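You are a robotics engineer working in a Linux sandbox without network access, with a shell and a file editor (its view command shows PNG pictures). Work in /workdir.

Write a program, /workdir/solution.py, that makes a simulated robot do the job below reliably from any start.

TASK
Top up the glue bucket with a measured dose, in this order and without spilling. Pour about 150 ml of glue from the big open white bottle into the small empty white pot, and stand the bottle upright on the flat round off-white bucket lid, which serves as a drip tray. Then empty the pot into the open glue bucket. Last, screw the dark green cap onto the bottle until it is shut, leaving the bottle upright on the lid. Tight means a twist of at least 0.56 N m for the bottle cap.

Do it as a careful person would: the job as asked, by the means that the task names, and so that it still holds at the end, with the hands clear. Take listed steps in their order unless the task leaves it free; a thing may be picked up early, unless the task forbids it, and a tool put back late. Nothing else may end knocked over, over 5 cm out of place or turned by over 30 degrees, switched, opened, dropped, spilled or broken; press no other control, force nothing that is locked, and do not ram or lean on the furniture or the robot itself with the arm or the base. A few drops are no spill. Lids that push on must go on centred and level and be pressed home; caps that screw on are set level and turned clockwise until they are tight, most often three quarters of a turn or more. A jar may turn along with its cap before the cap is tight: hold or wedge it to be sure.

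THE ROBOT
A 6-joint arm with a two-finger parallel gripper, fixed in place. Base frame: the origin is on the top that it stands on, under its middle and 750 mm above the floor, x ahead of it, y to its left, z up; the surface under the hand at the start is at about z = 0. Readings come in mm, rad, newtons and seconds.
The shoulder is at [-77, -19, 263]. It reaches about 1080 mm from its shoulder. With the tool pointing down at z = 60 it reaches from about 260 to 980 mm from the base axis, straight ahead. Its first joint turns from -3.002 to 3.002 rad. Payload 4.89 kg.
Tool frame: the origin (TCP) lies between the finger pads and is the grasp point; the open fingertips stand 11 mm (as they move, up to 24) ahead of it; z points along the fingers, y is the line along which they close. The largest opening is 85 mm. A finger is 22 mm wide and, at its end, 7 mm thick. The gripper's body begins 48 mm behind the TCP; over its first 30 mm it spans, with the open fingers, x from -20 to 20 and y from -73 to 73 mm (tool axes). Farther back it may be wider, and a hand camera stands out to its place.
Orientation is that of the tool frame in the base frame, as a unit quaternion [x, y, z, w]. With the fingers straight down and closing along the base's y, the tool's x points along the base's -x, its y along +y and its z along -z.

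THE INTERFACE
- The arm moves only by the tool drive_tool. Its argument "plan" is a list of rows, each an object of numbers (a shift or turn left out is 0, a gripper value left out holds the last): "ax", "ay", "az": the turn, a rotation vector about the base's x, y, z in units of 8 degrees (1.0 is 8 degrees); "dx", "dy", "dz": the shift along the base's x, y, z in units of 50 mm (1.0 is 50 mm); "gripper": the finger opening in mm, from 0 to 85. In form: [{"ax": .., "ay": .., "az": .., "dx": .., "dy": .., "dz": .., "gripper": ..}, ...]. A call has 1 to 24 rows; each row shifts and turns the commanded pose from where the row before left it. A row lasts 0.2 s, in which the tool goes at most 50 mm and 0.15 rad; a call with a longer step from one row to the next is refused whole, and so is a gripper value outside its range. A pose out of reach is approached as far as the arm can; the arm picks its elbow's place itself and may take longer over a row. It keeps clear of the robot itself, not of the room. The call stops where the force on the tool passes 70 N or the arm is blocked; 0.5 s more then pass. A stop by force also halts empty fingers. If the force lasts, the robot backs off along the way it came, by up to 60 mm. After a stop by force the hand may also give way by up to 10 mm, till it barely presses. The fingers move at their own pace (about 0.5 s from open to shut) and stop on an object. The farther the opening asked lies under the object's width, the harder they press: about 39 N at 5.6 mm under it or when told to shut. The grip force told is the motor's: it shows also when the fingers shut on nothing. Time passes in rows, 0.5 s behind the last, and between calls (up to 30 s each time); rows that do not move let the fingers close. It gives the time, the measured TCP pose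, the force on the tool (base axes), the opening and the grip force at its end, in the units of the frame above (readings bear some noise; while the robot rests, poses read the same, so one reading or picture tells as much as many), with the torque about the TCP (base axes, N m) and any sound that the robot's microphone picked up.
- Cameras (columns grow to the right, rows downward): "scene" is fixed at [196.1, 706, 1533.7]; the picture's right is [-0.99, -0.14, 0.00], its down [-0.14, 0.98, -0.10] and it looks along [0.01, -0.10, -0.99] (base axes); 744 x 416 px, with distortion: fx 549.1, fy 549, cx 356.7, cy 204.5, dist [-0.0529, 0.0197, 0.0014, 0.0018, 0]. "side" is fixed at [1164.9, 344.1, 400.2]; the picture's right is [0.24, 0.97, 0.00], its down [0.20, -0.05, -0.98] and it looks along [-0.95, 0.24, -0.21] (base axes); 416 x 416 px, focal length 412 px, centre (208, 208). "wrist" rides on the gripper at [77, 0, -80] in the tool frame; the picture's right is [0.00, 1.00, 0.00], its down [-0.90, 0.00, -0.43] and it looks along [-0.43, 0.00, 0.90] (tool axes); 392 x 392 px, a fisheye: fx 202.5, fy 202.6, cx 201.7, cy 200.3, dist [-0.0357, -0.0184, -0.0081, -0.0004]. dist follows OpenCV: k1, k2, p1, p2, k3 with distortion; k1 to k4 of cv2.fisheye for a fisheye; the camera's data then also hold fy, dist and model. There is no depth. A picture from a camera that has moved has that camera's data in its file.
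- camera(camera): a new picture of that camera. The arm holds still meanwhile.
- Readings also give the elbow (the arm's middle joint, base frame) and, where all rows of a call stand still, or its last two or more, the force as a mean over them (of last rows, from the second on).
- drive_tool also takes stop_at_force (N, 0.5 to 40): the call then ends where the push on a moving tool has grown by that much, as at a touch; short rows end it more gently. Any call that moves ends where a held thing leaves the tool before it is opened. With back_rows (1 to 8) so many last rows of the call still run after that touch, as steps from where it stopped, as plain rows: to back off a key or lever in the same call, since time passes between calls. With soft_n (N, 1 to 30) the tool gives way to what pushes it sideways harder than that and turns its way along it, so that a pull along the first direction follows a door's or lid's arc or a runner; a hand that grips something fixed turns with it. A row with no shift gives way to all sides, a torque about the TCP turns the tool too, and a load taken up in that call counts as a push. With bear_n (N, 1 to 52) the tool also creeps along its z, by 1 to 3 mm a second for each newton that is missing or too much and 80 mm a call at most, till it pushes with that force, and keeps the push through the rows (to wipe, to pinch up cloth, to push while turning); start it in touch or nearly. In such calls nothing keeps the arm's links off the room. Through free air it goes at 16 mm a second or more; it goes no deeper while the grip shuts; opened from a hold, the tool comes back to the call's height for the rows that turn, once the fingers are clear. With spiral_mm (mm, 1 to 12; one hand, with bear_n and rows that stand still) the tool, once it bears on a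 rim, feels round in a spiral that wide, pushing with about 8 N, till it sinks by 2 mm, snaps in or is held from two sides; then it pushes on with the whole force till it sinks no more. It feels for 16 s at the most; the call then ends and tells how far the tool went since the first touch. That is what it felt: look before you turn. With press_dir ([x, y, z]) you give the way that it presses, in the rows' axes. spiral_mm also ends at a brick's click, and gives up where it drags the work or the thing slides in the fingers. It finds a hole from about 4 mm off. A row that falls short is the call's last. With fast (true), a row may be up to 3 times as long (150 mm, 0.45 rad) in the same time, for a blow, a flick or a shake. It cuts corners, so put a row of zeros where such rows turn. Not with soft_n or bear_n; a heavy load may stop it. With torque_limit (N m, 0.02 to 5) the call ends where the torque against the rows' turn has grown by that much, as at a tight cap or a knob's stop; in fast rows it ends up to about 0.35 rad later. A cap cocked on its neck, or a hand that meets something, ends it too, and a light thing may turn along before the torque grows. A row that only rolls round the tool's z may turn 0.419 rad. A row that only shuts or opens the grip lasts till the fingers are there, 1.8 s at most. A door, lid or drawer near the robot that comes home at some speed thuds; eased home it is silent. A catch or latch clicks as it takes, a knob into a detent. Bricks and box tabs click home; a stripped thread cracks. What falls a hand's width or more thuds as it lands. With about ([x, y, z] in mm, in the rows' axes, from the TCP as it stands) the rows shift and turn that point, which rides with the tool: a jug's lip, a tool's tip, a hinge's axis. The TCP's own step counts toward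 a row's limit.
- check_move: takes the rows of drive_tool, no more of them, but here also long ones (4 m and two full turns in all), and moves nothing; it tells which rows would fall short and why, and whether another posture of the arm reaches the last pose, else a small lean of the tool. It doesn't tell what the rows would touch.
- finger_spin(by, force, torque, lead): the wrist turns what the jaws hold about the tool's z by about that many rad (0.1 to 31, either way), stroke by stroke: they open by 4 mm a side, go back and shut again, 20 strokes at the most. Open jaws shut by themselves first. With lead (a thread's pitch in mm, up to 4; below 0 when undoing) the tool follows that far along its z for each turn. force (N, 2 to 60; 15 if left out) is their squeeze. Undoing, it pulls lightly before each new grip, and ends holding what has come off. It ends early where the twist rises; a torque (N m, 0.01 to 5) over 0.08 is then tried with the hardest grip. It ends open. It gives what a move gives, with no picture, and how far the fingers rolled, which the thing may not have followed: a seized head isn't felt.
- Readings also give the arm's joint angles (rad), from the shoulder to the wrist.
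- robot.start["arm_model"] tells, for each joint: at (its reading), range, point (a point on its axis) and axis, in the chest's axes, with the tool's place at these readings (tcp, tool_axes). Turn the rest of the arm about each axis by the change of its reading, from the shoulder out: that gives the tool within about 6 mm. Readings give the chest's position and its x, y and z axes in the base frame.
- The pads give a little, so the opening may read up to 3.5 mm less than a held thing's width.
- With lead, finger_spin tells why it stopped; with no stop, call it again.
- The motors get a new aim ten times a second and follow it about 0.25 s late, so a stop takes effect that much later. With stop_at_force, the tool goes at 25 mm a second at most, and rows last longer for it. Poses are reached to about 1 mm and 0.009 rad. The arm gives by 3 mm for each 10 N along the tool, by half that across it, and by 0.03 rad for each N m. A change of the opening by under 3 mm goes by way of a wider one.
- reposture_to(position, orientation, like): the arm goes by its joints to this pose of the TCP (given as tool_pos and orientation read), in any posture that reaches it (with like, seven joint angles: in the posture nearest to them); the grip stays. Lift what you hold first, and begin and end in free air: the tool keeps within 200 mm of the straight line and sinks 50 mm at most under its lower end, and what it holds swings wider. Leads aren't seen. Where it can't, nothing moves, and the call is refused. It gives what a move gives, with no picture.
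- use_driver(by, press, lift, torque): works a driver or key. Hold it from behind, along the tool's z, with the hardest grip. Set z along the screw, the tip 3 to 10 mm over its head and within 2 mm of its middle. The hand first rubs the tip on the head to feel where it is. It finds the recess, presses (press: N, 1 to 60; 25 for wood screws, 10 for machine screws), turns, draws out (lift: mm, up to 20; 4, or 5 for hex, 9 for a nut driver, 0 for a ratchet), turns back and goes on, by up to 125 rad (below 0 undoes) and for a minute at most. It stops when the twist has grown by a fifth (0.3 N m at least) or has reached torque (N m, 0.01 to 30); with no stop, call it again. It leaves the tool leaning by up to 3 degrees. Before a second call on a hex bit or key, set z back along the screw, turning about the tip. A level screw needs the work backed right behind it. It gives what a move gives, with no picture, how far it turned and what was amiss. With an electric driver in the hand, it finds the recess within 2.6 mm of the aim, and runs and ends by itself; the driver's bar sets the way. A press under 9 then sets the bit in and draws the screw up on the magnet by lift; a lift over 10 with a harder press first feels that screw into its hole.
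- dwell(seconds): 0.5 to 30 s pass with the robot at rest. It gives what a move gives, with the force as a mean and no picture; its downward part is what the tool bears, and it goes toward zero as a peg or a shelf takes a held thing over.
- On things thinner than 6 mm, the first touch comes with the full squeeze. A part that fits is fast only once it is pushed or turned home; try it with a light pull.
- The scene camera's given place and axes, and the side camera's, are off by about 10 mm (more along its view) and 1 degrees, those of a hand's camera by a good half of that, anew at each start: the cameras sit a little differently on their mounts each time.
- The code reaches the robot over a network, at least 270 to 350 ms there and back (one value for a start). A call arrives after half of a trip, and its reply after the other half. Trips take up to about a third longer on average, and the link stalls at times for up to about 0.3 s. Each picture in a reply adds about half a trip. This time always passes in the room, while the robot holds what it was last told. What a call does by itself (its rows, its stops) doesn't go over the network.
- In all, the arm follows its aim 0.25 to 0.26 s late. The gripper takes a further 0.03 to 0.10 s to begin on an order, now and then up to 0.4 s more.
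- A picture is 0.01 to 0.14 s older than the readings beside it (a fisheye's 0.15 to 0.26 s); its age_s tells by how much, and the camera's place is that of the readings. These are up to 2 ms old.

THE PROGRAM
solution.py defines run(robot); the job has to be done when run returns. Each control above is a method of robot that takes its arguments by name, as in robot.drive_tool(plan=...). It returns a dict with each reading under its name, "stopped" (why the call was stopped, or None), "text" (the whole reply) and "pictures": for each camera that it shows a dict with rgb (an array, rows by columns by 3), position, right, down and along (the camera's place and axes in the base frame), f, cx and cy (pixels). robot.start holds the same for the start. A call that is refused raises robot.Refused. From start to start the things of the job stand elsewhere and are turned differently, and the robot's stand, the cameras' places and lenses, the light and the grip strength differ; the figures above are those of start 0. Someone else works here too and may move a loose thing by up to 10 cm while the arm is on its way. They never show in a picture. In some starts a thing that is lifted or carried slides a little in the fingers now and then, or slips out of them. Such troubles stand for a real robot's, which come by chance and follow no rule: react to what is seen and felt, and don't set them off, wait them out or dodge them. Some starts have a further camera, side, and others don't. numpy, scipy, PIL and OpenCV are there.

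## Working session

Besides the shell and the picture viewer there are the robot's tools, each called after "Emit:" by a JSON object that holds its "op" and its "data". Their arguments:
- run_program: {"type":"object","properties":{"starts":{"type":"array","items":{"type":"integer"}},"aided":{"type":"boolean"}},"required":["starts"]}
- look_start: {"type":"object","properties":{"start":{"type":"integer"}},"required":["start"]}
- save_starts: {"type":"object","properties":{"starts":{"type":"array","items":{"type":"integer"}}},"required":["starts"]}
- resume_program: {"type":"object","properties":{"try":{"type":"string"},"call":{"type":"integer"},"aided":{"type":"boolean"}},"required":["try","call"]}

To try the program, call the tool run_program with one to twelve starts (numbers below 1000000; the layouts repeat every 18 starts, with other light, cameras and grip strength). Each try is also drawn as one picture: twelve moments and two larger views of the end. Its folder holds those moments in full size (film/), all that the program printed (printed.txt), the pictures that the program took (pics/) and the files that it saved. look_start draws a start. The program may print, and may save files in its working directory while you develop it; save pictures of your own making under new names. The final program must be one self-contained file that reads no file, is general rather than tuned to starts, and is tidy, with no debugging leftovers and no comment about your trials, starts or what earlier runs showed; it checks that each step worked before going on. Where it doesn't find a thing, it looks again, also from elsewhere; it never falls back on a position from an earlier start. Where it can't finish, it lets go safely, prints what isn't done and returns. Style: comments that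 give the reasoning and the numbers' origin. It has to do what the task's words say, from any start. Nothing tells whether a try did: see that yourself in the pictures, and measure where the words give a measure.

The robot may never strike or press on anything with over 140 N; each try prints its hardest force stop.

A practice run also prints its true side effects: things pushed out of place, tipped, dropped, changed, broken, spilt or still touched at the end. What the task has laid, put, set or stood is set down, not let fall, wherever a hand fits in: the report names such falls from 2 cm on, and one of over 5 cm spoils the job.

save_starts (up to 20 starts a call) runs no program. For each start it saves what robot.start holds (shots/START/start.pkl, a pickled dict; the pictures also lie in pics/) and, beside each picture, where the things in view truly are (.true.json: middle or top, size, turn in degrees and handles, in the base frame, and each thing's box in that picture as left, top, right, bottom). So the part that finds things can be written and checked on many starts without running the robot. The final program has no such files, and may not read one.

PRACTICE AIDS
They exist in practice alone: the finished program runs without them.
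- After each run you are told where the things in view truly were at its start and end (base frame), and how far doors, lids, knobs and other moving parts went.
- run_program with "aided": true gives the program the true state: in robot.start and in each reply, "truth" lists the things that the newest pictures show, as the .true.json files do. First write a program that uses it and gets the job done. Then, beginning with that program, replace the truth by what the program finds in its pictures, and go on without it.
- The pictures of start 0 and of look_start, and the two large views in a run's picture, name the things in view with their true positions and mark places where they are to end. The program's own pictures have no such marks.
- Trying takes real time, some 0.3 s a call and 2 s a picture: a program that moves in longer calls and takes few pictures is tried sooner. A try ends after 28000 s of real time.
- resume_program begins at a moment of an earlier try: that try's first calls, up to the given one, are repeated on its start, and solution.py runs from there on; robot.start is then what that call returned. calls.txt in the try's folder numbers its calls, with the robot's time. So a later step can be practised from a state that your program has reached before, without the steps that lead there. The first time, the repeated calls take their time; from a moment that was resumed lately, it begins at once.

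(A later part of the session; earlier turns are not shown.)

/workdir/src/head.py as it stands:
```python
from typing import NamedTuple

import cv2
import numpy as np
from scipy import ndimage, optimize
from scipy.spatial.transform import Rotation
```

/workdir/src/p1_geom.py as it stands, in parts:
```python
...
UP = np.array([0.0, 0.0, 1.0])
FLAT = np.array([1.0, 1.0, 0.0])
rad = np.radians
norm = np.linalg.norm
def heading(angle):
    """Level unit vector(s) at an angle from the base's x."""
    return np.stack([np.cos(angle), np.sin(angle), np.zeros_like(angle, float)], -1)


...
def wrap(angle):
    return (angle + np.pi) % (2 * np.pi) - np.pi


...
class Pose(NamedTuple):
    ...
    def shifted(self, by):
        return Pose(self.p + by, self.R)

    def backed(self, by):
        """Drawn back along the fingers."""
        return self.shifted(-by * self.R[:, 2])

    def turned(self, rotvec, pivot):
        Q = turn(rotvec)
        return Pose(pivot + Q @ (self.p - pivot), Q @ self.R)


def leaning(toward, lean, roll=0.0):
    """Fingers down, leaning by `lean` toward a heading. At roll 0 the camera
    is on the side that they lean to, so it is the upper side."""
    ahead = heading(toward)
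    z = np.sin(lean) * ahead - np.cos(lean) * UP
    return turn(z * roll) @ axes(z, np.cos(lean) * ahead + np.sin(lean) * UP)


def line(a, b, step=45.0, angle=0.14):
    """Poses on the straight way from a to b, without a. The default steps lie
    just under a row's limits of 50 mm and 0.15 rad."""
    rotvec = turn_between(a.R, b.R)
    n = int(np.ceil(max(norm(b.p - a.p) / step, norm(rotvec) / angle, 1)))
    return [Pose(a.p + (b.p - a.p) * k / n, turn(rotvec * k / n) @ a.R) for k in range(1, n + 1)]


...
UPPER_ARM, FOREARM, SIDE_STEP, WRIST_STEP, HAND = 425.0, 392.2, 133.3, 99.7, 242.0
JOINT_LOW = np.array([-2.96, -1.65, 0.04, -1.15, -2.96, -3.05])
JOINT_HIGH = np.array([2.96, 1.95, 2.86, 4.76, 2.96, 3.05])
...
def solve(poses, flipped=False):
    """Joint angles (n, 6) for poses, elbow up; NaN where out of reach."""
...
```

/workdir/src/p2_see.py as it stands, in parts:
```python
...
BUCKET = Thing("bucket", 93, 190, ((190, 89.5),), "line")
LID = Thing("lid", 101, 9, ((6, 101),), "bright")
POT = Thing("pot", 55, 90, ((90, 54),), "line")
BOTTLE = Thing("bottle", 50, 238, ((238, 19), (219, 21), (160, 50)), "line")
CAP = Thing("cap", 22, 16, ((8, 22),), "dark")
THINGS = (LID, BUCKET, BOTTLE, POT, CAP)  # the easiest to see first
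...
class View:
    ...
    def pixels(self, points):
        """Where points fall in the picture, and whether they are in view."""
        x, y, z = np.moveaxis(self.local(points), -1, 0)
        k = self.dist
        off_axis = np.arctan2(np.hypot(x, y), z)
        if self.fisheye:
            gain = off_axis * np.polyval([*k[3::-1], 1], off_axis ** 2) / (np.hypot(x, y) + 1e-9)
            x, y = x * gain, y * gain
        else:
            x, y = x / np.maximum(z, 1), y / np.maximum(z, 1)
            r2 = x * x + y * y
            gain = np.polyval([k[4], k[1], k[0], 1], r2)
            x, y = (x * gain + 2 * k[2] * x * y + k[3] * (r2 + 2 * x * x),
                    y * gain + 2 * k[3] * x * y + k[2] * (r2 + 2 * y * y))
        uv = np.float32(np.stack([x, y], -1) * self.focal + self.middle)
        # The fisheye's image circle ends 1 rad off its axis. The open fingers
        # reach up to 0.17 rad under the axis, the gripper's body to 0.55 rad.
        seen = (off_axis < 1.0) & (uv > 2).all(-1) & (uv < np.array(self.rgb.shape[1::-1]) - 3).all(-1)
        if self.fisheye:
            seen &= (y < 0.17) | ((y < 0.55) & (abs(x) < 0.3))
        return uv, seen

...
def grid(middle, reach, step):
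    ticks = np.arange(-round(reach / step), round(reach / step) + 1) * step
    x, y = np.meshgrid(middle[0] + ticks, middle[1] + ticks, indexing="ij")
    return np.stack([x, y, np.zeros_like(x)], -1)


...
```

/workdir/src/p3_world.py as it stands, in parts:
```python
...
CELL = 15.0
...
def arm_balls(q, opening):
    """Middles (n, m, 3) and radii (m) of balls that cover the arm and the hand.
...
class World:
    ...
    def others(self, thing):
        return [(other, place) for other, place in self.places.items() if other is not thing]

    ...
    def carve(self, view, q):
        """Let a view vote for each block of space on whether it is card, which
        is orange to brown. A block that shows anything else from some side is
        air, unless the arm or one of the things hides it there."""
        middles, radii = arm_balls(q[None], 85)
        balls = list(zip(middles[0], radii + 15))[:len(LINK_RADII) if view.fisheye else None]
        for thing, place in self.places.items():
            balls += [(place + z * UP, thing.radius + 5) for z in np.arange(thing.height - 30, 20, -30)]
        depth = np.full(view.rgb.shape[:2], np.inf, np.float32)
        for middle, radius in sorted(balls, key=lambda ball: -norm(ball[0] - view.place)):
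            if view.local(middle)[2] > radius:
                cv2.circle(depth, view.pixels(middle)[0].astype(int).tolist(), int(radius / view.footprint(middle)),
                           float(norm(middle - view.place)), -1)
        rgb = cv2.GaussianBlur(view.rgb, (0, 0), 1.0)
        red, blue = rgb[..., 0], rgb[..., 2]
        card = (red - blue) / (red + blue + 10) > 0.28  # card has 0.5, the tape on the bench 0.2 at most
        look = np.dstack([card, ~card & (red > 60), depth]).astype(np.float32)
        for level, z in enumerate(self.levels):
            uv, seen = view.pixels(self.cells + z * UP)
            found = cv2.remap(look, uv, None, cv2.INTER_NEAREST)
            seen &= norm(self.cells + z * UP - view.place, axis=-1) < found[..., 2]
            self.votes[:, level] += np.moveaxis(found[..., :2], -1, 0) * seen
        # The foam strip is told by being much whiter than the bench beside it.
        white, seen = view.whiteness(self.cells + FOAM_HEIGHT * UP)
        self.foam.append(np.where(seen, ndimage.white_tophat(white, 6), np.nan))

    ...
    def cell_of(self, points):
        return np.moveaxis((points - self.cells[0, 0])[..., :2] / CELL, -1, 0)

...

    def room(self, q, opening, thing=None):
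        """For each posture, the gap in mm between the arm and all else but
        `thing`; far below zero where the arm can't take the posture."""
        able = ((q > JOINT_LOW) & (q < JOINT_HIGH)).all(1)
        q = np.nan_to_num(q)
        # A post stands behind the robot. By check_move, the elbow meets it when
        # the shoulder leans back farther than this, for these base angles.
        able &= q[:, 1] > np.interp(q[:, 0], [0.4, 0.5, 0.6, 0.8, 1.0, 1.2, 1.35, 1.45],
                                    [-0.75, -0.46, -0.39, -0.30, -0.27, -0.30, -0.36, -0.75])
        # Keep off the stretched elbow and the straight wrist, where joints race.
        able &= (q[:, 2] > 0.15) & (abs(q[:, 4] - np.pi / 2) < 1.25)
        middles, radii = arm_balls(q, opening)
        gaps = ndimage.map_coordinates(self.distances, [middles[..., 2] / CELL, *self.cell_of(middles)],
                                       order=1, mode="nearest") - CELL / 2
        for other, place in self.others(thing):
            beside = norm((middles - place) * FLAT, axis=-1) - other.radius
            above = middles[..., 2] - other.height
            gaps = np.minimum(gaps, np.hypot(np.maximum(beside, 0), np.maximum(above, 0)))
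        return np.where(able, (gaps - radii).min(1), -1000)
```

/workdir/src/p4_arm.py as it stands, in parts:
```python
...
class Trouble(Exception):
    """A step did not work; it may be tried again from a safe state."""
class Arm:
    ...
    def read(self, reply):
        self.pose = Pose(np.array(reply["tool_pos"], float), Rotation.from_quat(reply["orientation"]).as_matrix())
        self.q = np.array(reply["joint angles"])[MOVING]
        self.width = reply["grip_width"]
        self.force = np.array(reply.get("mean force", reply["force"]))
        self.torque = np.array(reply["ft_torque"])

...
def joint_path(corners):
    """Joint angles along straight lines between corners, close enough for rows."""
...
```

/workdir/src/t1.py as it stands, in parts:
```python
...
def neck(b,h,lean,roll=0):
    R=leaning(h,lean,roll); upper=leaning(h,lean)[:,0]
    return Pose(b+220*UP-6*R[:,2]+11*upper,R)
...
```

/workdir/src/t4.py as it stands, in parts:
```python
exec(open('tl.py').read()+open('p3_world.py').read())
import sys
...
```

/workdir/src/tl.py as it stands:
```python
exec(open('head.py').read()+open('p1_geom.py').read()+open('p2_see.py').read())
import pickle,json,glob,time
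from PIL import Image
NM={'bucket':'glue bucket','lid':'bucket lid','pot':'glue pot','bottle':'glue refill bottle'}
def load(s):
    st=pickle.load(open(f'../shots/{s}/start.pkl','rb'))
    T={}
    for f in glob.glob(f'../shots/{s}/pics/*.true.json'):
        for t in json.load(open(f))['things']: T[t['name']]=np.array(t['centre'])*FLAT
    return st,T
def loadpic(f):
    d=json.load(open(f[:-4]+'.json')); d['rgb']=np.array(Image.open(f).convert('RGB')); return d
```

View /workdir/pics/m.png

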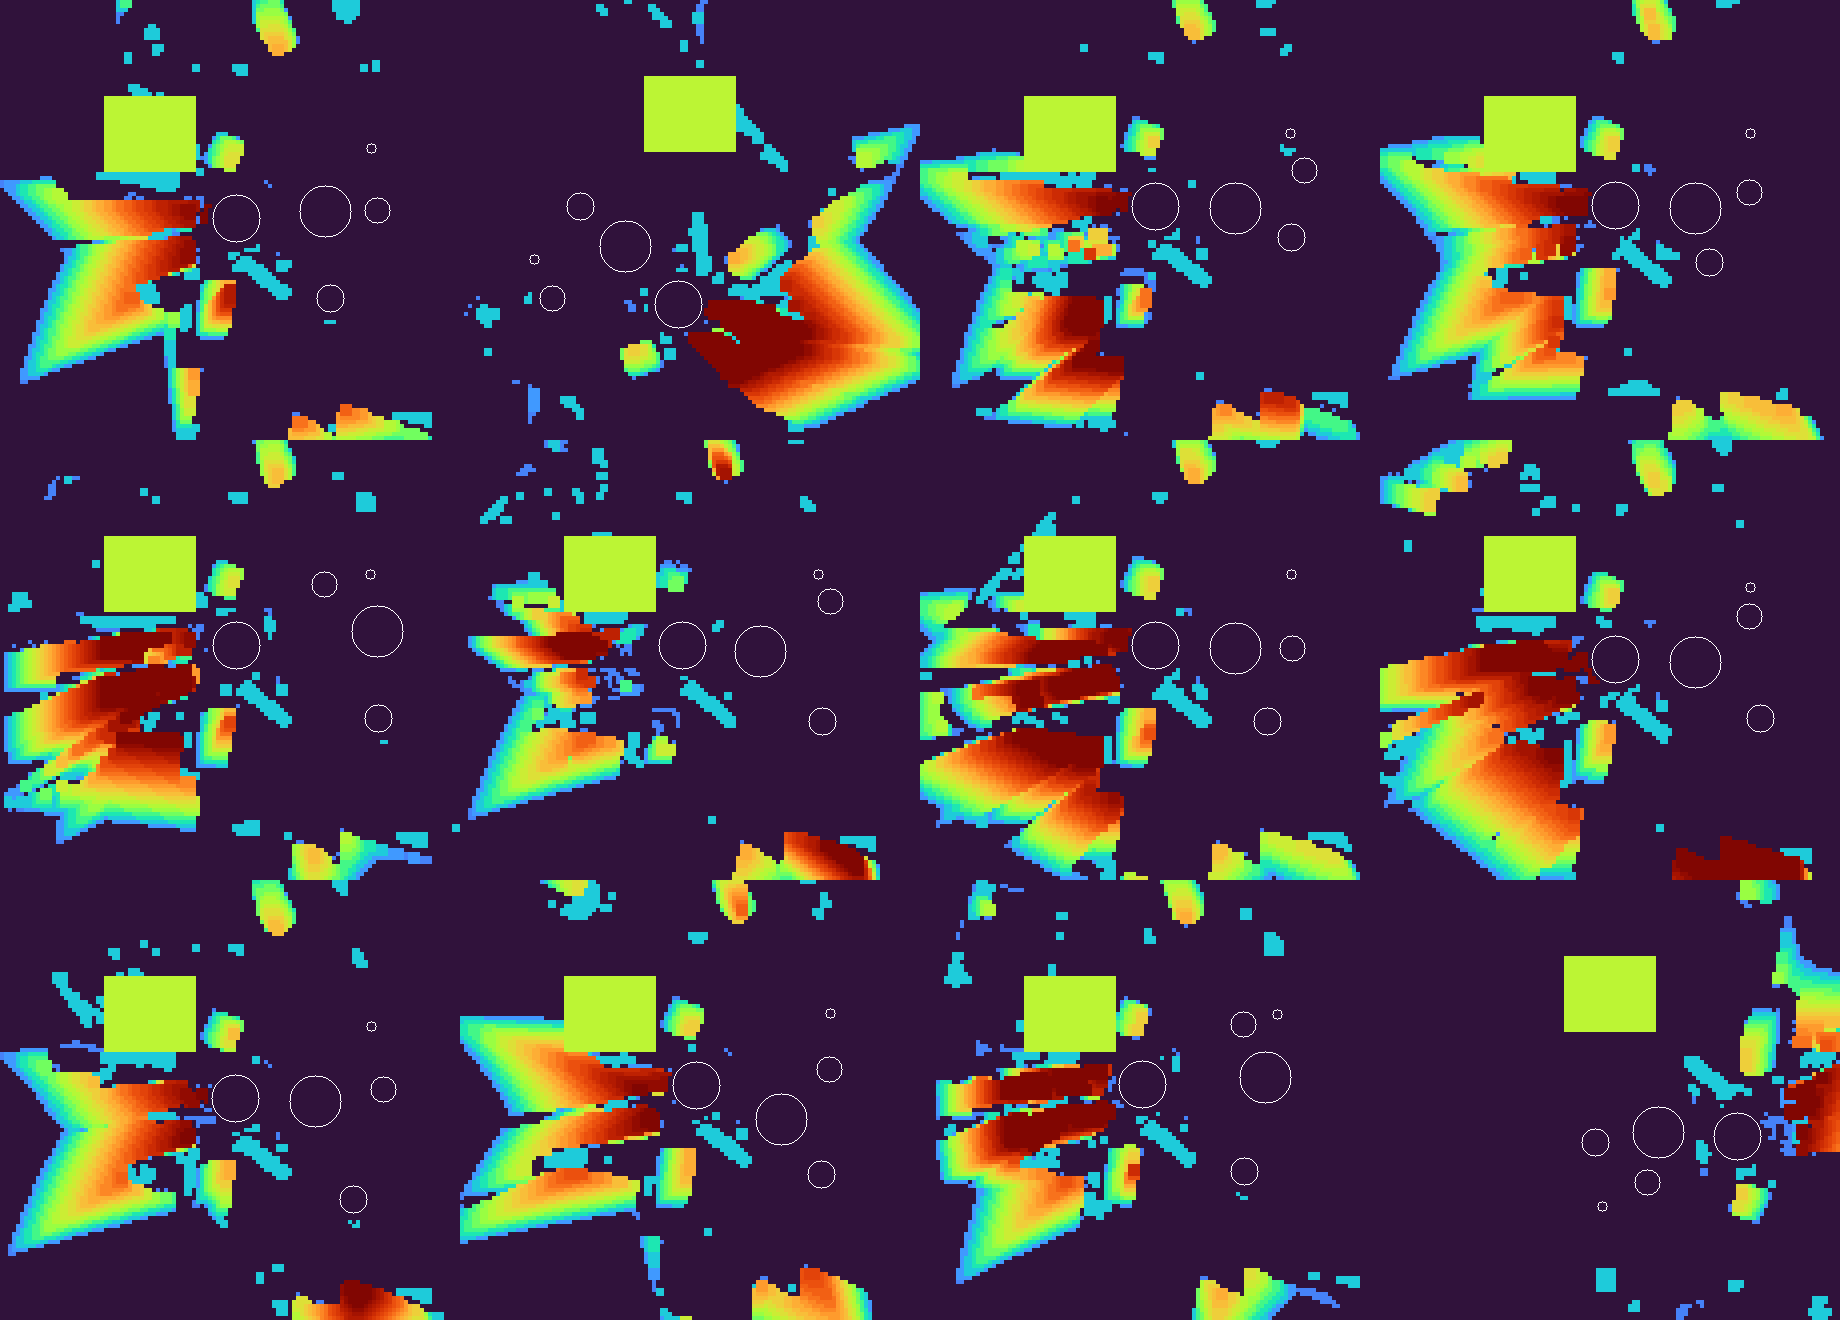

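```bash
cd /workdir/src && cat > t5.py <<'E'
exec(open('tl.py').read())
rows=[]
for s in (2,7,16,1):
    fs=sorted(glob.glob(f'../runs/028_start{s}/pics/*wrist.png'))[1:3]+sorted(glob.glob(f'../runs/028_start{s}/pics/*scene.png'))[:1]
    row=[]
    for f in fs:
        im=np.float32(Image.open(f).convert('RGB'))
        if 'scene' in f: im=cv2.resize(im,(500,280)); im=np.pad(im,((0,112),(0,0),(0,0)))
        rgb=cv2.GaussianBlur(im,(0,0),1.)
        r=(rgb[...,0]-rgb[...,2])/(rgb[...,0]+rgb[...,2]+10)
        print(s,f[-9:],np.median(r[rgb[...,0]>60]))
        o=im*.5; o[r>.28]+=[120,0,0]; o[(r<=.28)&(rgb[...,0]>60)]+=[0,0,120]
        row.append(o)
    rows.append(np.hstack(row))
Image.fromarray(np.uint8(np.vstack(rows))).save('../pics/m.png')
E
python t5.py
```

```text
2 wrist.png 0.027176877
2 wrist.png 0.025279839
2 scene.png 0.06844542
7 wrist.png 0.004433668
7 wrist.png 0.0033866335
7 scene.png -0.0144858435
16 wrist.png 0.05364498
16 wrist.png 0.053926997
16 scene.png -0.02861739
1 wrist.png 0.13039272
1 wrist.png 0.12996088
1 scene.png 0.07996106
```

View /workdir/pics/m.png

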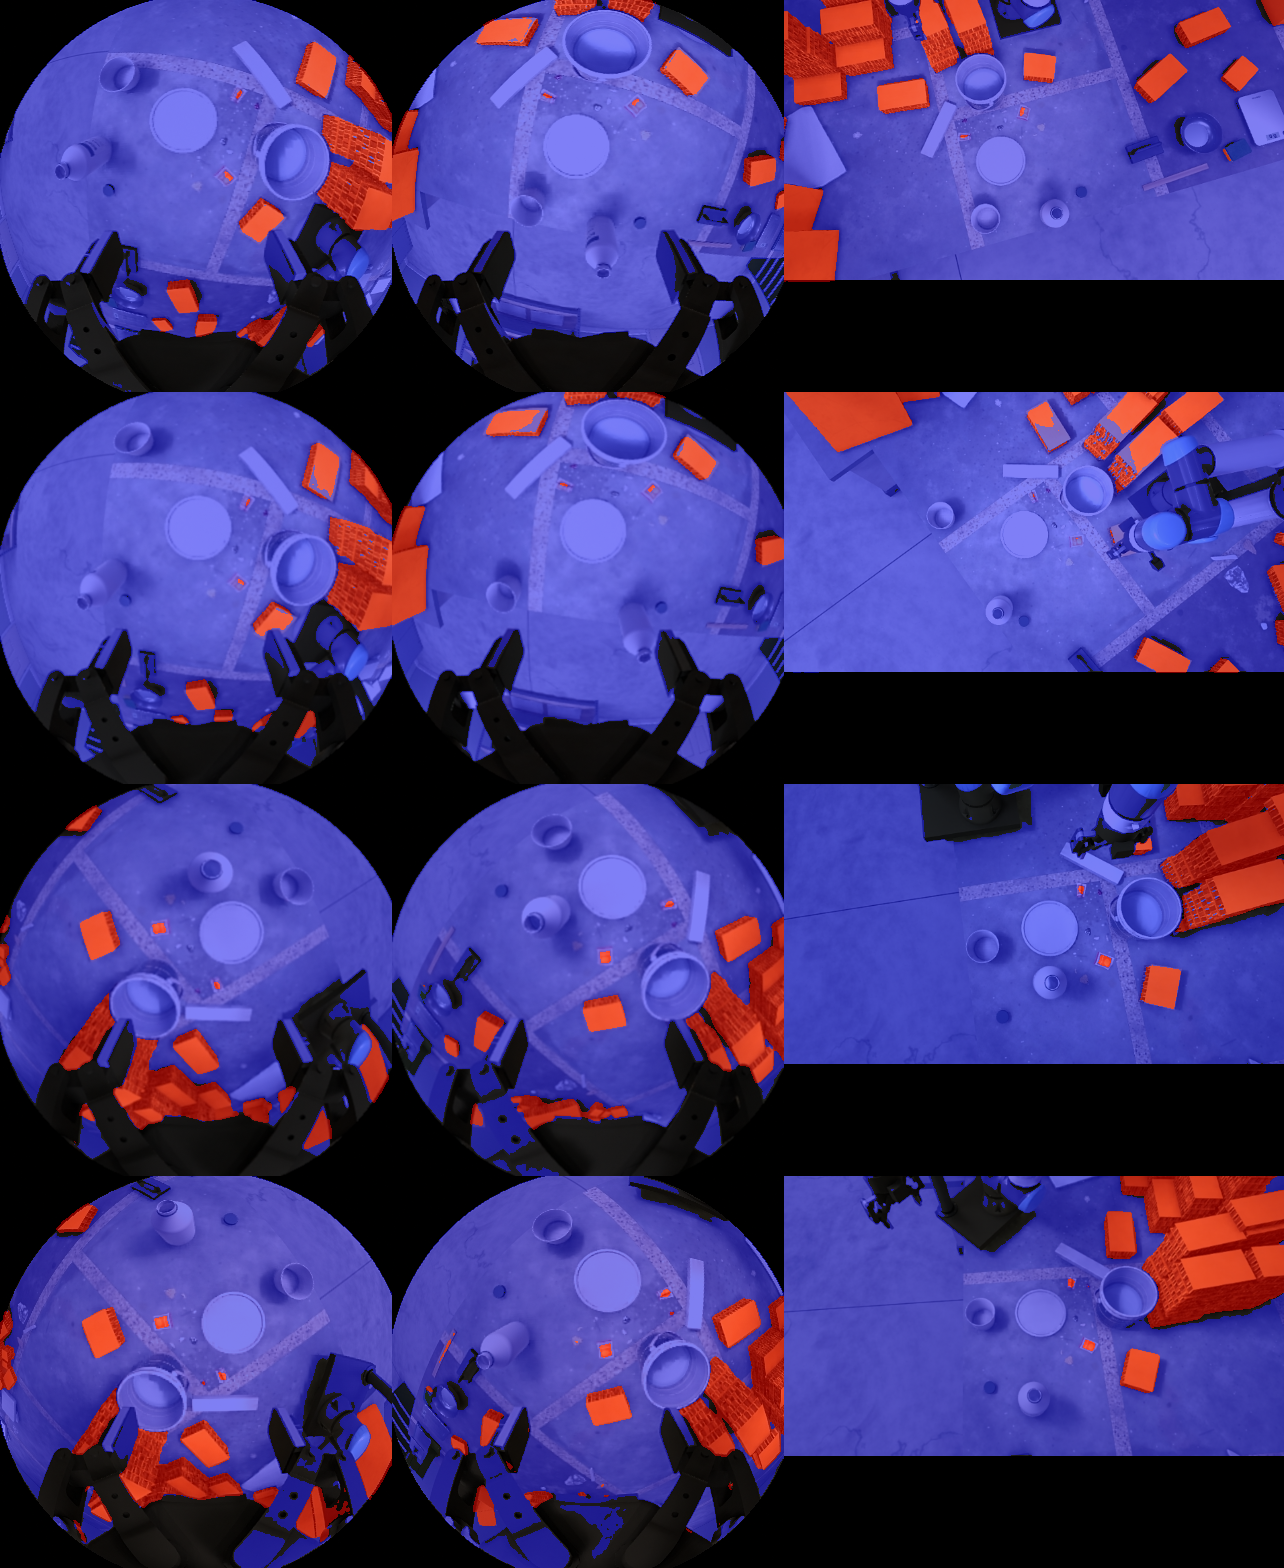

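```bash
cd /workdir/src && python - <<'E'
s=open('p3_world.py').read()
s=s.replace('''        card = (red - blue) / (red + blue + 10) > 0.28  # card has 0.5, the tape on the bench 0.2 at most
        look = np.dstack([card, ~card & (red > 60), depth]).astype(np.float32)
''','''        warmth, lit = (red - blue) / (red + blue + 10), red > 70
        card = warmth > np.median(warmth[lit]) + 0.17  # card is 0.25 to 0.5 over the bench, its tape 0.1
        look = np.float32(np.dstack([card, lit & ~ndimage.binary_dilation(card, iterations=3), depth]))
''')
s=s.replace("thing.radius + 5) for z","thing.radius + 12) for z")
open('p3_world.py','w').write(s)
s=open('p2_see.py').read()
s=s.replace("(y < 0.17) | ((y < 0.55) & (abs(x) < 0.3))","(y < 0.13) | ((y < 0.55) & (abs(x) < 0.28))").replace("reach up to 0.17 rad","reach up to 0.13 rad")
open('p2_see.py','w').write(s)
E
python t4.py | cut -c1-200
```

```text
0 lid 1.00 11111 [1.3 0.9] | buc 0.79 11111 [-1.7 -0.3] | bot 0.47 11111 [ 2.6 -0.1] | pot 0.75 11111 [-0.4 -1.1] | cap 0.60 11111 [ 52.6 831.1] 2.8s
1 lid 1.00 11111 [ 1.  -0.1] | buc 0.81 11111 [ 0.1 -3.3] | bot 0.37 11111 [-3.3  4.4] | pot 0.64 11111 [3.  1.7] | cap 0.60 11111 [ 545.7 -582.2] 2.7s
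2 lid 1.00 11111 [ 0.3 -0.7] | buc 0.74 11111 [ 1.2 -3.6] | bot 0.44 11101 [-1.8  0.5] | pot 0.68 11111 [-0.5  1.3] | cap 0.69 11111 [ -1.4 827.6] 3.0s
4 lid 1.00 11111 [-1.6  0.5] | buc 0.78 11111 [-0.5 -1.6] | bot 0.45 11111 [-1.9  0.6] | pot 0.73 11111 [-2.   1.6] | cap 0.66 11111 [ -2.7 828.5] 2.7s
5 lid 1.00 11111 [ 1.1 -0.8] | buc 0.83 11111 [-0.5  1.7] | bot 0.49 11110 [ 2.7 -0.3] | pot 0.67 01111 [-3.2 -1.5] | cap 0.72 11111 [  2.5 827. ] 2.7s
7 lid 1.00 11111 [0.  0.6] | buc 0.84 11111 [-2.5 -0.6] | bot 0.42 11101 [1.4 2.6] | pot 0.76 11111 [ 0.8 -0.7] | cap 0.71 11111 [  1.9 781.5] 2.5s
9 lid 1.00 11111 [1.1 1.1] | buc 0.81 11111 [ 0.7 -1.6] | bot 0.46 11111 [0.8 2.1] | pot 0.72 11111 [1.3 1.9] | cap 0.66 11111 [5.000e-01 8.305e+02] 2.7s
10 lid 1.00 11111 [0.5 0.6] | buc 0.78 11111 [ 0.1 -1.9] | bot 0.39 11111 [0.1 1.2] | pot 0.74 10011 [0.6 1.8] | cap 0.70 10111 [ 49.6 828.8] 2.7s
12 lid 1.00 11111 [-0.5  0.7] | buc 0.79 11111 [-0.7 -2.5] | bot 0.43 11101 [-0.7  2.5] | pot 0.69 01111 [-0.5  2.1] | cap 0.73 11111 [ 48.5 829.5] 2.6s
13 lid 1.00 11111 [-0.9  0.8] | buc 0.84 11111 [0.4 0.3] | bot 0.41 11111 [-0.3 -1.6] | pot 0.74 10011 [-3.1  1.1] | cap 0.70 00111 [ -1.1 827.1] 3.3s
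14 lid 1.00 11111 [ 0.7 -0.7] | buc 0.73 10111 [-2.8 -0.5] | bot 0.51 11111 [1.1 0.6] | pot 0.71 01111 [-2.4 -2.5] | cap 0.63 11111 [  1.9 779. ] 3.2s
16 lid 1.00 11111 [-0.1  0.8] | buc 0.80 11111 [1.6 1.2] | bot 0.49 11111 [-0.7 -0.2] | pot 0.64 11111 [-0.6  1.2] | cap 0.70 11111 [798.5 -28.1] 3.6s
```

View /workdir/pics/m.png

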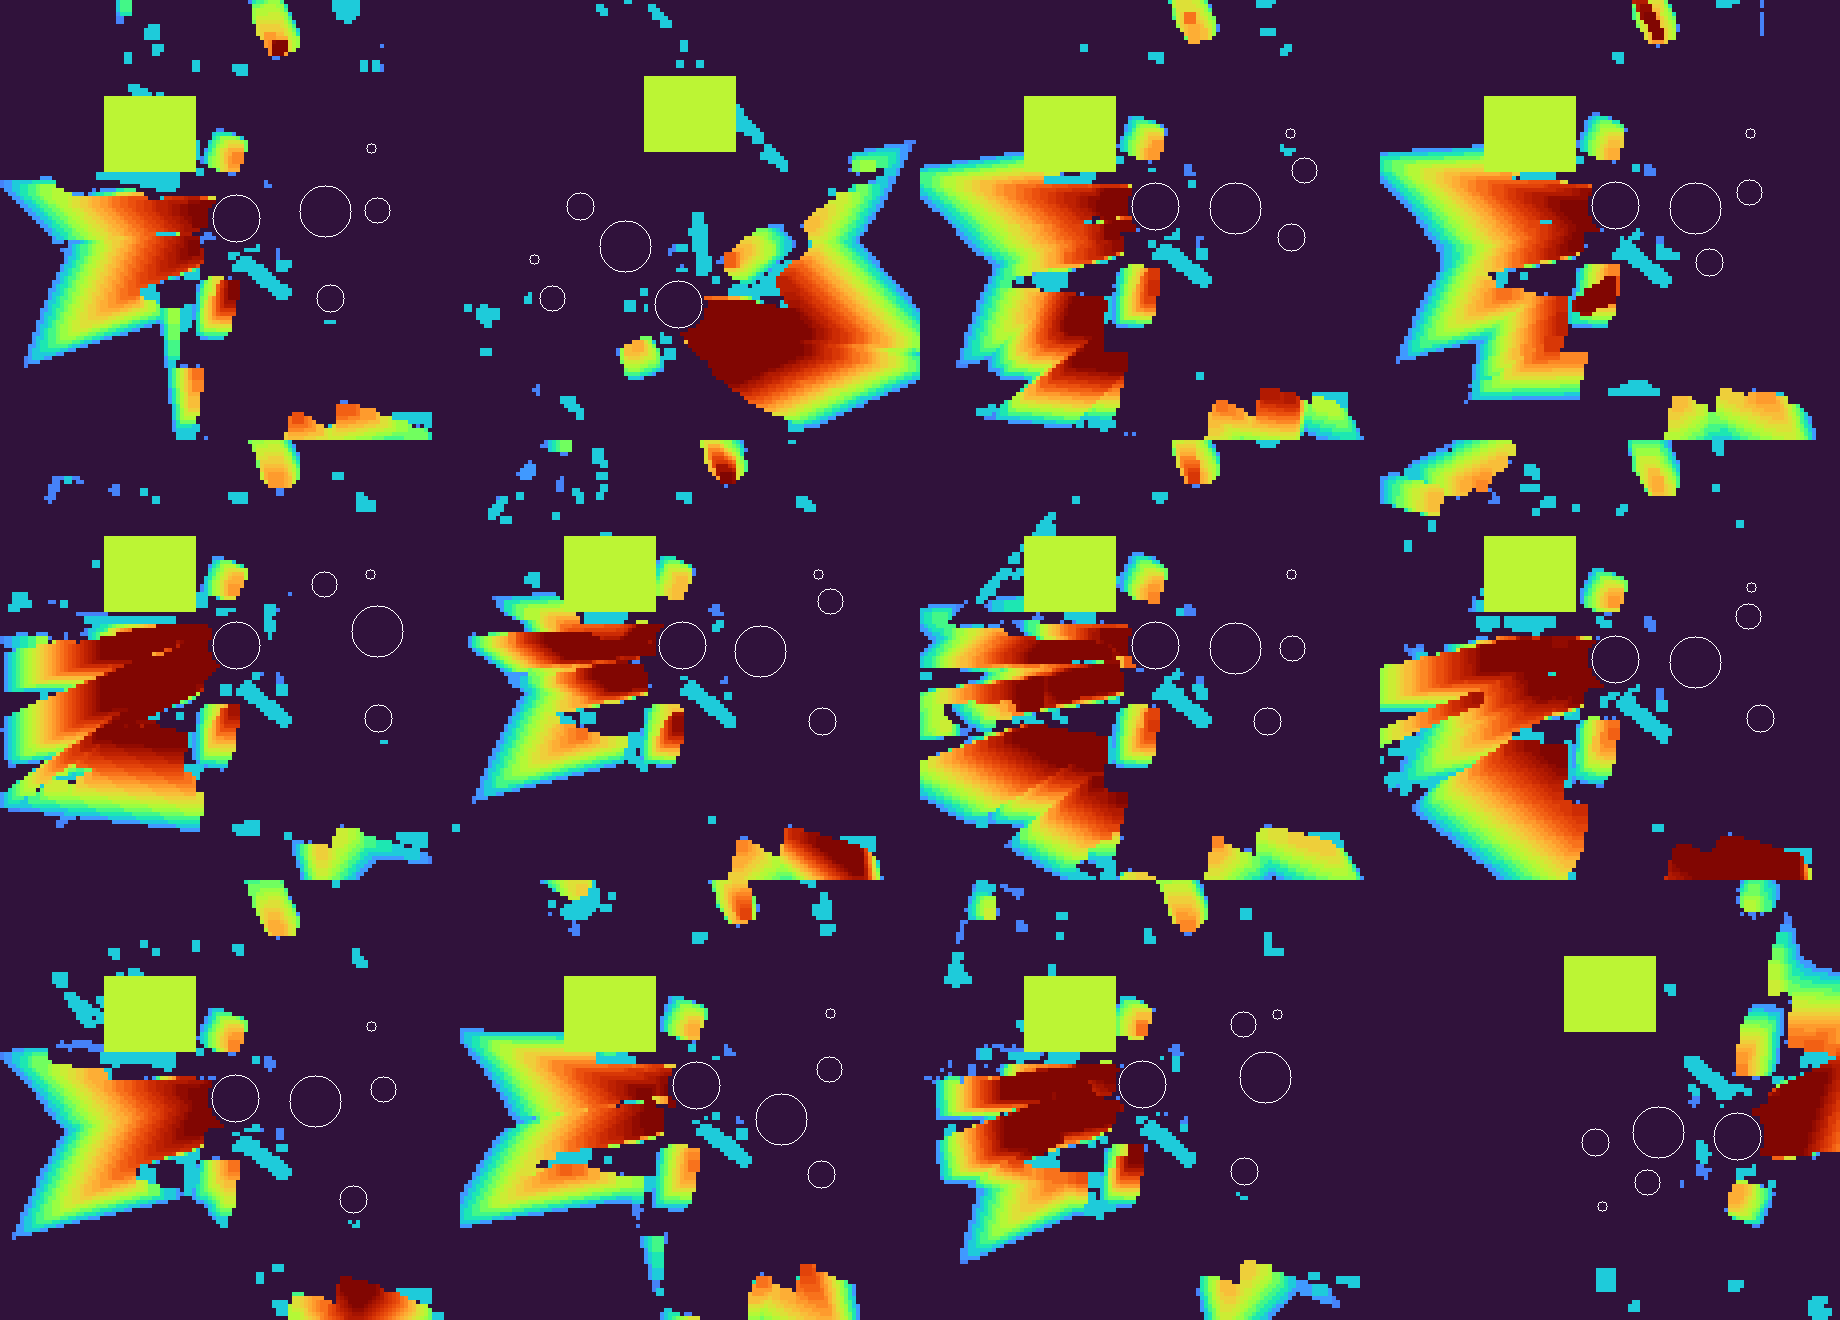

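```bash
cd /workdir/src && python - <<'E'
s=open('p3_world.py').read()
a=s.index('    def room(self')
s=s[:a]+'''    def room(self, q, opening, thing=None):
        """The least gap in mm, over a run of postures, between the arm and all
        but `thing`; far below zero if the arm can't go through them."""
        if not ((q > JOINT_LOW) & (q < JOINT_HIGH)).all() or abs(np.diff(q, axis=0)).max(initial=0) > 1:
            return -1000
        middles, radii = arm_balls(q, opening)
        gaps = ndimage.map_coordinates(self.distances, [middles[..., 2] / CELL, *self.cell_of(middles)],
                                       order=1, mode="nearest") - CELL / 2
        for other, place in self.others(thing):
            beside = norm((middles - place) * FLAT, axis=-1) - other.radius
            above = middles[..., 2] - other.height
            gaps = np.minimum(gaps, np.hypot(np.maximum(beside, 0), np.maximum(above, 0)))
        gaps = (gaps - radii)[middles[..., 2] > 60].min()  # fingertips may come down to the bench
        # A post stands behind the robot. By check_move, the elbow meets it when
        # the shoulder leans back farther than this, for these base angles.
        post = q[:, 1] - np.interp(q[:, 0], [0.4, 0.5, 0.6, 0.8, 1.0, 1.2, 1.35, 1.45],
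                                   [-0.75, -0.48, -0.41, -0.32, -0.29, -0.32, -0.38, -0.75])
        # Joints race near the stretched elbow and the straight wrist. 100 mm to
        # the rad rates that alongside the gaps.
        racing = np.minimum(q[:, 2] - 0.1, 1.3 - abs(q[:, 4] - np.pi / 2))
        return min(gaps, UPPER_ARM * post.min(), 100 * racing.min())
'''
open('p3_world.py','w').write(s)
E
cat > p5_plan.py <<'E'
# ---------------------------------------------------------------- planning

MARGIN = 6.0  # least gap round the arm's balls, which are generous themselves
STAND_OFF = 110.0  # from so far back the wrist camera has a grip's place in its middle
LIFT = 19.0  # things are carried this low, so that one that slips out stays upright


class Grip(NamedTuple):
    """How a thing is held. The hand comes from a heading `toward`, and the TCP
    lies `before` the thing's axis and `over` its foot."""
    thing: Thing
    lean: float
    roll: float
    before: float
    over: float
    opening: float  # on the way in and out
    width: float  # read when it is held
    girth: float  # radius to keep free round the thing while it is carried

    def pose(self, foot, toward):
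        return Pose(foot - self.before * heading(toward) + self.over * UP, leaning(toward, self.lean, self.roll))

    def approach(self, foot, toward):
        pose = self.pose(foot, toward)
        return line(pose.backed(STAND_OFF), pose, 20)


# The bottle is wider than the gripper opens, so it is held by its 22 mm long
# neck. Leaning 60 degrees, the pads' lower edge just clears the shoulder.
NECK_GRIP = Grip(BOTTLE, rad(60), 0.0, -0.3, 232.5, 85, 38, 62)
# The pot is pinched at its near wall, which slopes by 0.1 rad.
WALL_GRIPS = [Grip(POT, 0.1, roll, 52.5, 78, 36, 5.5, 67) for roll in (np.pi / 2, -np.pi / 2)]
# Shut on the cap, the fingertips stand 22 mm ahead of the TCP, 2 mm over the bench.
CAP_GRIP = Grip(CAP, 0.0, 0.0, 0, 24, 70, 43.6, 115)

# A kilogram of glue would twist the bottle's neck out of the fingers, so it is
# tipped over the bucket's rim as a rest, with its foot 50 mm deep in the bucket.
REST = 87.0  # the rim's inner radius
FOOT_IN_BUCKET = 140.0
POUR_REACH = 293.0  # bucket to pot: the mouth ends 275 mm out, and the stream falls a little ahead
STEEPEST = 93.0  # degrees
POT_TILT = 116.0  # degrees; the pot's lower wall then slopes down by 33


def hanging(bucket, toward):
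    """The bottle upright in the bucket's mouth, 20 mm clear of the rim."""
    return NECK_GRIP.pose(bucket + (REST - BOTTLE.radius - 20) * heading(toward) + FOOT_IN_BUCKET * UP, toward)


def bottle_tipped(bucket, toward, degrees):
    ahead = heading(toward)
    upright = hanging(bucket, toward).shifted(20 * ahead)
    return [upright.turned(np.cross(UP, ahead) * rad(d), bucket + REST * ahead + BUCKET.height * UP) for d in degrees]


def pot_over(bucket, toward):
    """The pot's foot before it is tipped: its far lip is 15 mm short of the
    bucket's middle, and it is 28 mm over the rim, in case it slides."""
    return bucket - (POT.radius + 15) * heading(toward) + (BUCKET.height + 28) * UP


def pot_tipped(grip, bucket, toward, degrees):
    """The pot turns about its far lip, which sinks as the pot's foot rises."""
    foot = pot_over(bucket, toward)
    lip = foot + POT.radius * heading(toward) + POT.height * UP
    return [grip.pose(foot, toward).turned(np.cross(UP, heading(toward)) * rad(d), lip)
            .shifted(-POT.height * (1 - max(np.cos(rad(d)), 0.1)) * UP) for d in degrees]


def headings_from(first):
    """All headings in steps of 15 degrees, the nearest to `first` first."""
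    return first + rad(15) * np.array(sorted(range(-11, 13), key=abs))


def plan_travel(world, start, goal, opening):
    """Postures for the empty hand from one posture to another. Where the
    straight way isn't free, the arm is raised at either end."""
    def raised(q, by):
        shoulder = min(by, max(q[1] + 0.2, 0))  # farther back than -0.2 rad is the post
        return q - [0, shoulder, by - shoulder, by, 0, 0]

    need = min(MARGIN, world.room(start[None], opening) - 1)
    for up, down in sorted(product((0, 0.15, 0.3, 0.5, 0.75), repeat=2), key=sum):
        corners = [start] + [raised(q, by) for q, by in ((start, up), (goal, down)) if by] + [goal]
        path = joint_path(corners)
        if world.room(path, opening) >= need:
            return path
    return None


def plan_carry(world, grip, foot, toward, goal, goal_toward):
    """Poses that carry a thing upright from one place of its foot to another,
    round what is in the way rather than over it, and as low as may be."""
    ground = world.ground(grip.girth, grip.thing)
    routes = []
    for via in grid((foot + goal) / 2, 400, 50).reshape(-1, 3):
        legs = [np.linspace(a, b, int(norm(b - a) / 22) + 2)[1:] for a, b in ((foot * FLAT, via), (via, goal * FLAT))]
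        track = np.vstack([foot * FLAT] + legs)
        heights = ground(track)
        lengths = norm(np.diff(track, axis=0), axis=1)
        routes.append(((lengths * (1 + heights[1:] / 20)).sum(), track, heights + LIFT))
    for _, track, heights in sorted(routes, key=lambda route: route[0])[:25]:
        share = np.linspace(0, 1, len(track))
        turns = toward + wrap(goal_toward - toward) * share
        poses = [grip.pose(foot, toward)]
        for k in range(1, len(track)):  # rise before a step, sink after it
            level = max(heights[k - 1], heights[k], goal[2] * (k == len(track) - 1)) * UP
            for pose in (grip.pose(track[k - 1] + level, turns[k - 1]), grip.pose(track[k] + level, turns[k])):
                if norm(pose.p - poses[-1].p) > 0.01:
                    poses += line(poses[-1], pose, 24, 0.1)
        if world.room(solve(poses), grip.width, grip.thing) >= MARGIN:
            return poses[1:]
    return None


def pour_room(world, toward):
    """How much room there is for pouring from the bucket's rim toward a heading."""
    bucket = world.places[BUCKET]
    under = bucket + np.linspace(0, POUR_REACH, 12)[:, None] * heading(toward)
    if (ndimage.map_coordinates(world.heights, world.cell_of(under), order=0) > FOOT_IN_BUCKET).any():
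        return -1000
    poses = [hanging(bucket, toward).shifted(80 * UP)] + bottle_tipped(bucket, toward, np.linspace(0, STEEPEST, 24))
    return world.room(solve(poses), NECK_GRIP.width, BOTTLE)


def plan_pour(world):
    """The heading from the bucket that has most room for the arm, and bare
    bench for the pot."""
    towards = rad(np.arange(0, 360, 3.0))
    spots = world.places[BUCKET] + POUR_REACH * heading(towards)
    tight, wide = (world.ground(POT.radius + gap, POT)(spots) for gap in (13, 35))
    near_lid = norm(spots - world.places[LID], axis=1) < LID.radius + POT.radius + 10
    options = []
    for k in np.flatnonzero((tight <= 10) & ~near_lid):  # 10 mm: flat wrappers, bearable but not liked
        room = pour_room(world, towards[k])
        if room >= MARGIN:
            options.append((min(room, 40) - 1.5 * tight[k] - 0.5 * min(wide[k], 16), towards[k]))
    if not options:
        raise Trouble("no free place for the pot beside the bucket")
    return max(options)[1]


def plan_emptying(world):
    """Grips and headings for tipping the pot into the bucket, the roomiest first."""
    bucket = world.places[BUCKET]
    clutter = world.ground(POT.radius + 25, POT)
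    options = []
    for grip, toward in product(WALL_GRIPS, rad(np.arange(0, 360, 10.0))):
        poses = pot_tipped(grip, bucket, toward, np.linspace(0, POT_TILT, 20))
        room = world.room(solve(poses), grip.width, POT)
        if room >= MARGIN and clutter(np.array([pot_over(bucket, toward), bucket - 85 * heading(toward)])).max() <= 200:
            options.append((room, grip, toward))
    return [option[1:] for option in sorted(options, key=lambda option: -option[0])]
E
sed -i '1i from itertools import product' head.py
cat > t6.py <<'E'
exec(open('tl.py').read()+open('p3_world.py').read()+open('p4_arm.py').read()+open('p5_plan.py').read())
for s in (0,1,2,4,5,7,9,10,12,13,14,16):
    w=pickle.load(open(f'/tmp/w{s}.pkl','rb')); w.places={[t for t in THINGS if t==k][0]:v for k,v in w.places.items()}; t0=time.time()
    try:
        u=plan_pour(w); print(s,'u',np.degrees(u),'room %.0f'%pour_room(w,u),np.round(w.places[BUCKET]+POUR_REACH*heading(u)),'%.1f'%(time.time()-t0), [(d,round(pour_room(w,rad(d)))) for d in range(0,360,10) if pour_room(w,rad(d))>-20])
    except Trouble as e: print(s,e,[(d,round(pour_room(w,rad(d)))) for d in range(0,360,10) if pour_room(w,rad(d))>-100]); continue
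    w.places[POT]=w.places[BUCKET]+POUR_REACH*heading(u); w.places[BOTTLE]=w.places[LID]
    E=plan_emptying(w); print('   ',[(int(np.sign(g.roll)),round(np.degrees(t)),round(w.room(solve(pot_tipped(g,w.places[BUCKET],t,np.linspace(0,POT_TILT,20))),5,POT))) for g,t in E][:12],'%.1f'%(time.time()-t0))
E
python t6.py
```

```text
0 u 147.0 room 40 [ 72. 482.   0.] 0.0 [(50, 20), (60, 20), (70, 21), (80, 22), (90, 22), (100, 22), (110, 24), (120, 29), (130, 36), (140, 38), (150, 39), (160, 12), (330, -5)]
    [] 0.3
1 u 285.0 room 26 [ 789. -324.    0.] 0.0 [(110, -8), (120, -8), (230, 21), (240, 21), (250, 20), (260, 20), (270, 22), (280, 25)]
    [] 0.3
2 u 141.0 room 22 [ 42. 504.   0.] 0.0 [(50, -17), (90, 6), (100, 21), (110, 23), (120, 22), (130, 21), (140, 22), (150, 9), (160, -12), (340, 0)]
    [] 0.3
4 u 138.0 room 22 [ 51. 517.   0.] 0.0 [(50, -14), (90, 5), (100, 22), (110, 21), (120, 21), (130, 22), (140, 22), (150, 10), (160, -10)]
    [] 0.3
5 u 93.0 room 22 [253. 617.   0.] 0.1 [(90, 8), (100, 20), (110, 20), (120, 20), (130, 20), (140, 19), (150, 14), (160, -7), (340, -15)]
    [] 0.3
7 u 119.99999999999999 room 12 [120. 526.   0.] 0.0 [(90, -17), (100, 21), (110, 22), (120, 12), (130, -1), (140, -20), (330, -17)]
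    [] 0.3
9 u 132.0 room 35 [ 74. 539.   0.] 0.0 [(50, -13), (90, 7), (100, 22), (110, 24), (120, 28), (130, 35), (140, 24), (150, 11), (160, -10), (340, -3)]
    [] 0.3
10 u 150.0 room 22 [ 65. 468.   0.] 0.0 [(50, -11), (60, -3), (70, 8), (80, 22), (90, 22), (100, 21), (110, 20), (120, 20), (130, 20), (140, 21), (150, 22), (160, 11), (340, -16)]
    [] 0.3
12 u 150.0 room 22 [ 65. 467.   0.] 0.0 [(50, 23), (60, 21), (70, 21), (80, 22), (90, 21), (100, 21), (110, 20), (120, 20), (130, 20), (140, 21), (150, 22), (160, 10), (330, -20), (340, -16)]
    [] 0.3
13 u 141.0 room 23 [ 42. 508.   0.] 0.1 [(50, -8), (90, 8), (100, 23), (110, 21), (120, 20), (130, 20), (140, 22), (150, 13), (160, -8), (340, -2)]
    [] 0.3
14 u 102.0 room 27 [205. 559.   0.] 0.1 [(90, -17), (100, 26), (110, 21), (120, 12), (130, -2)]
    [] 0.3
16 u 330.0 room 20 [786. 332.   0.] 0.0 [(160, -16), (280, 7), (290, 21), (300, 20), (310, 21), (320, 20), (330, 20)]
    [] 0.3
```

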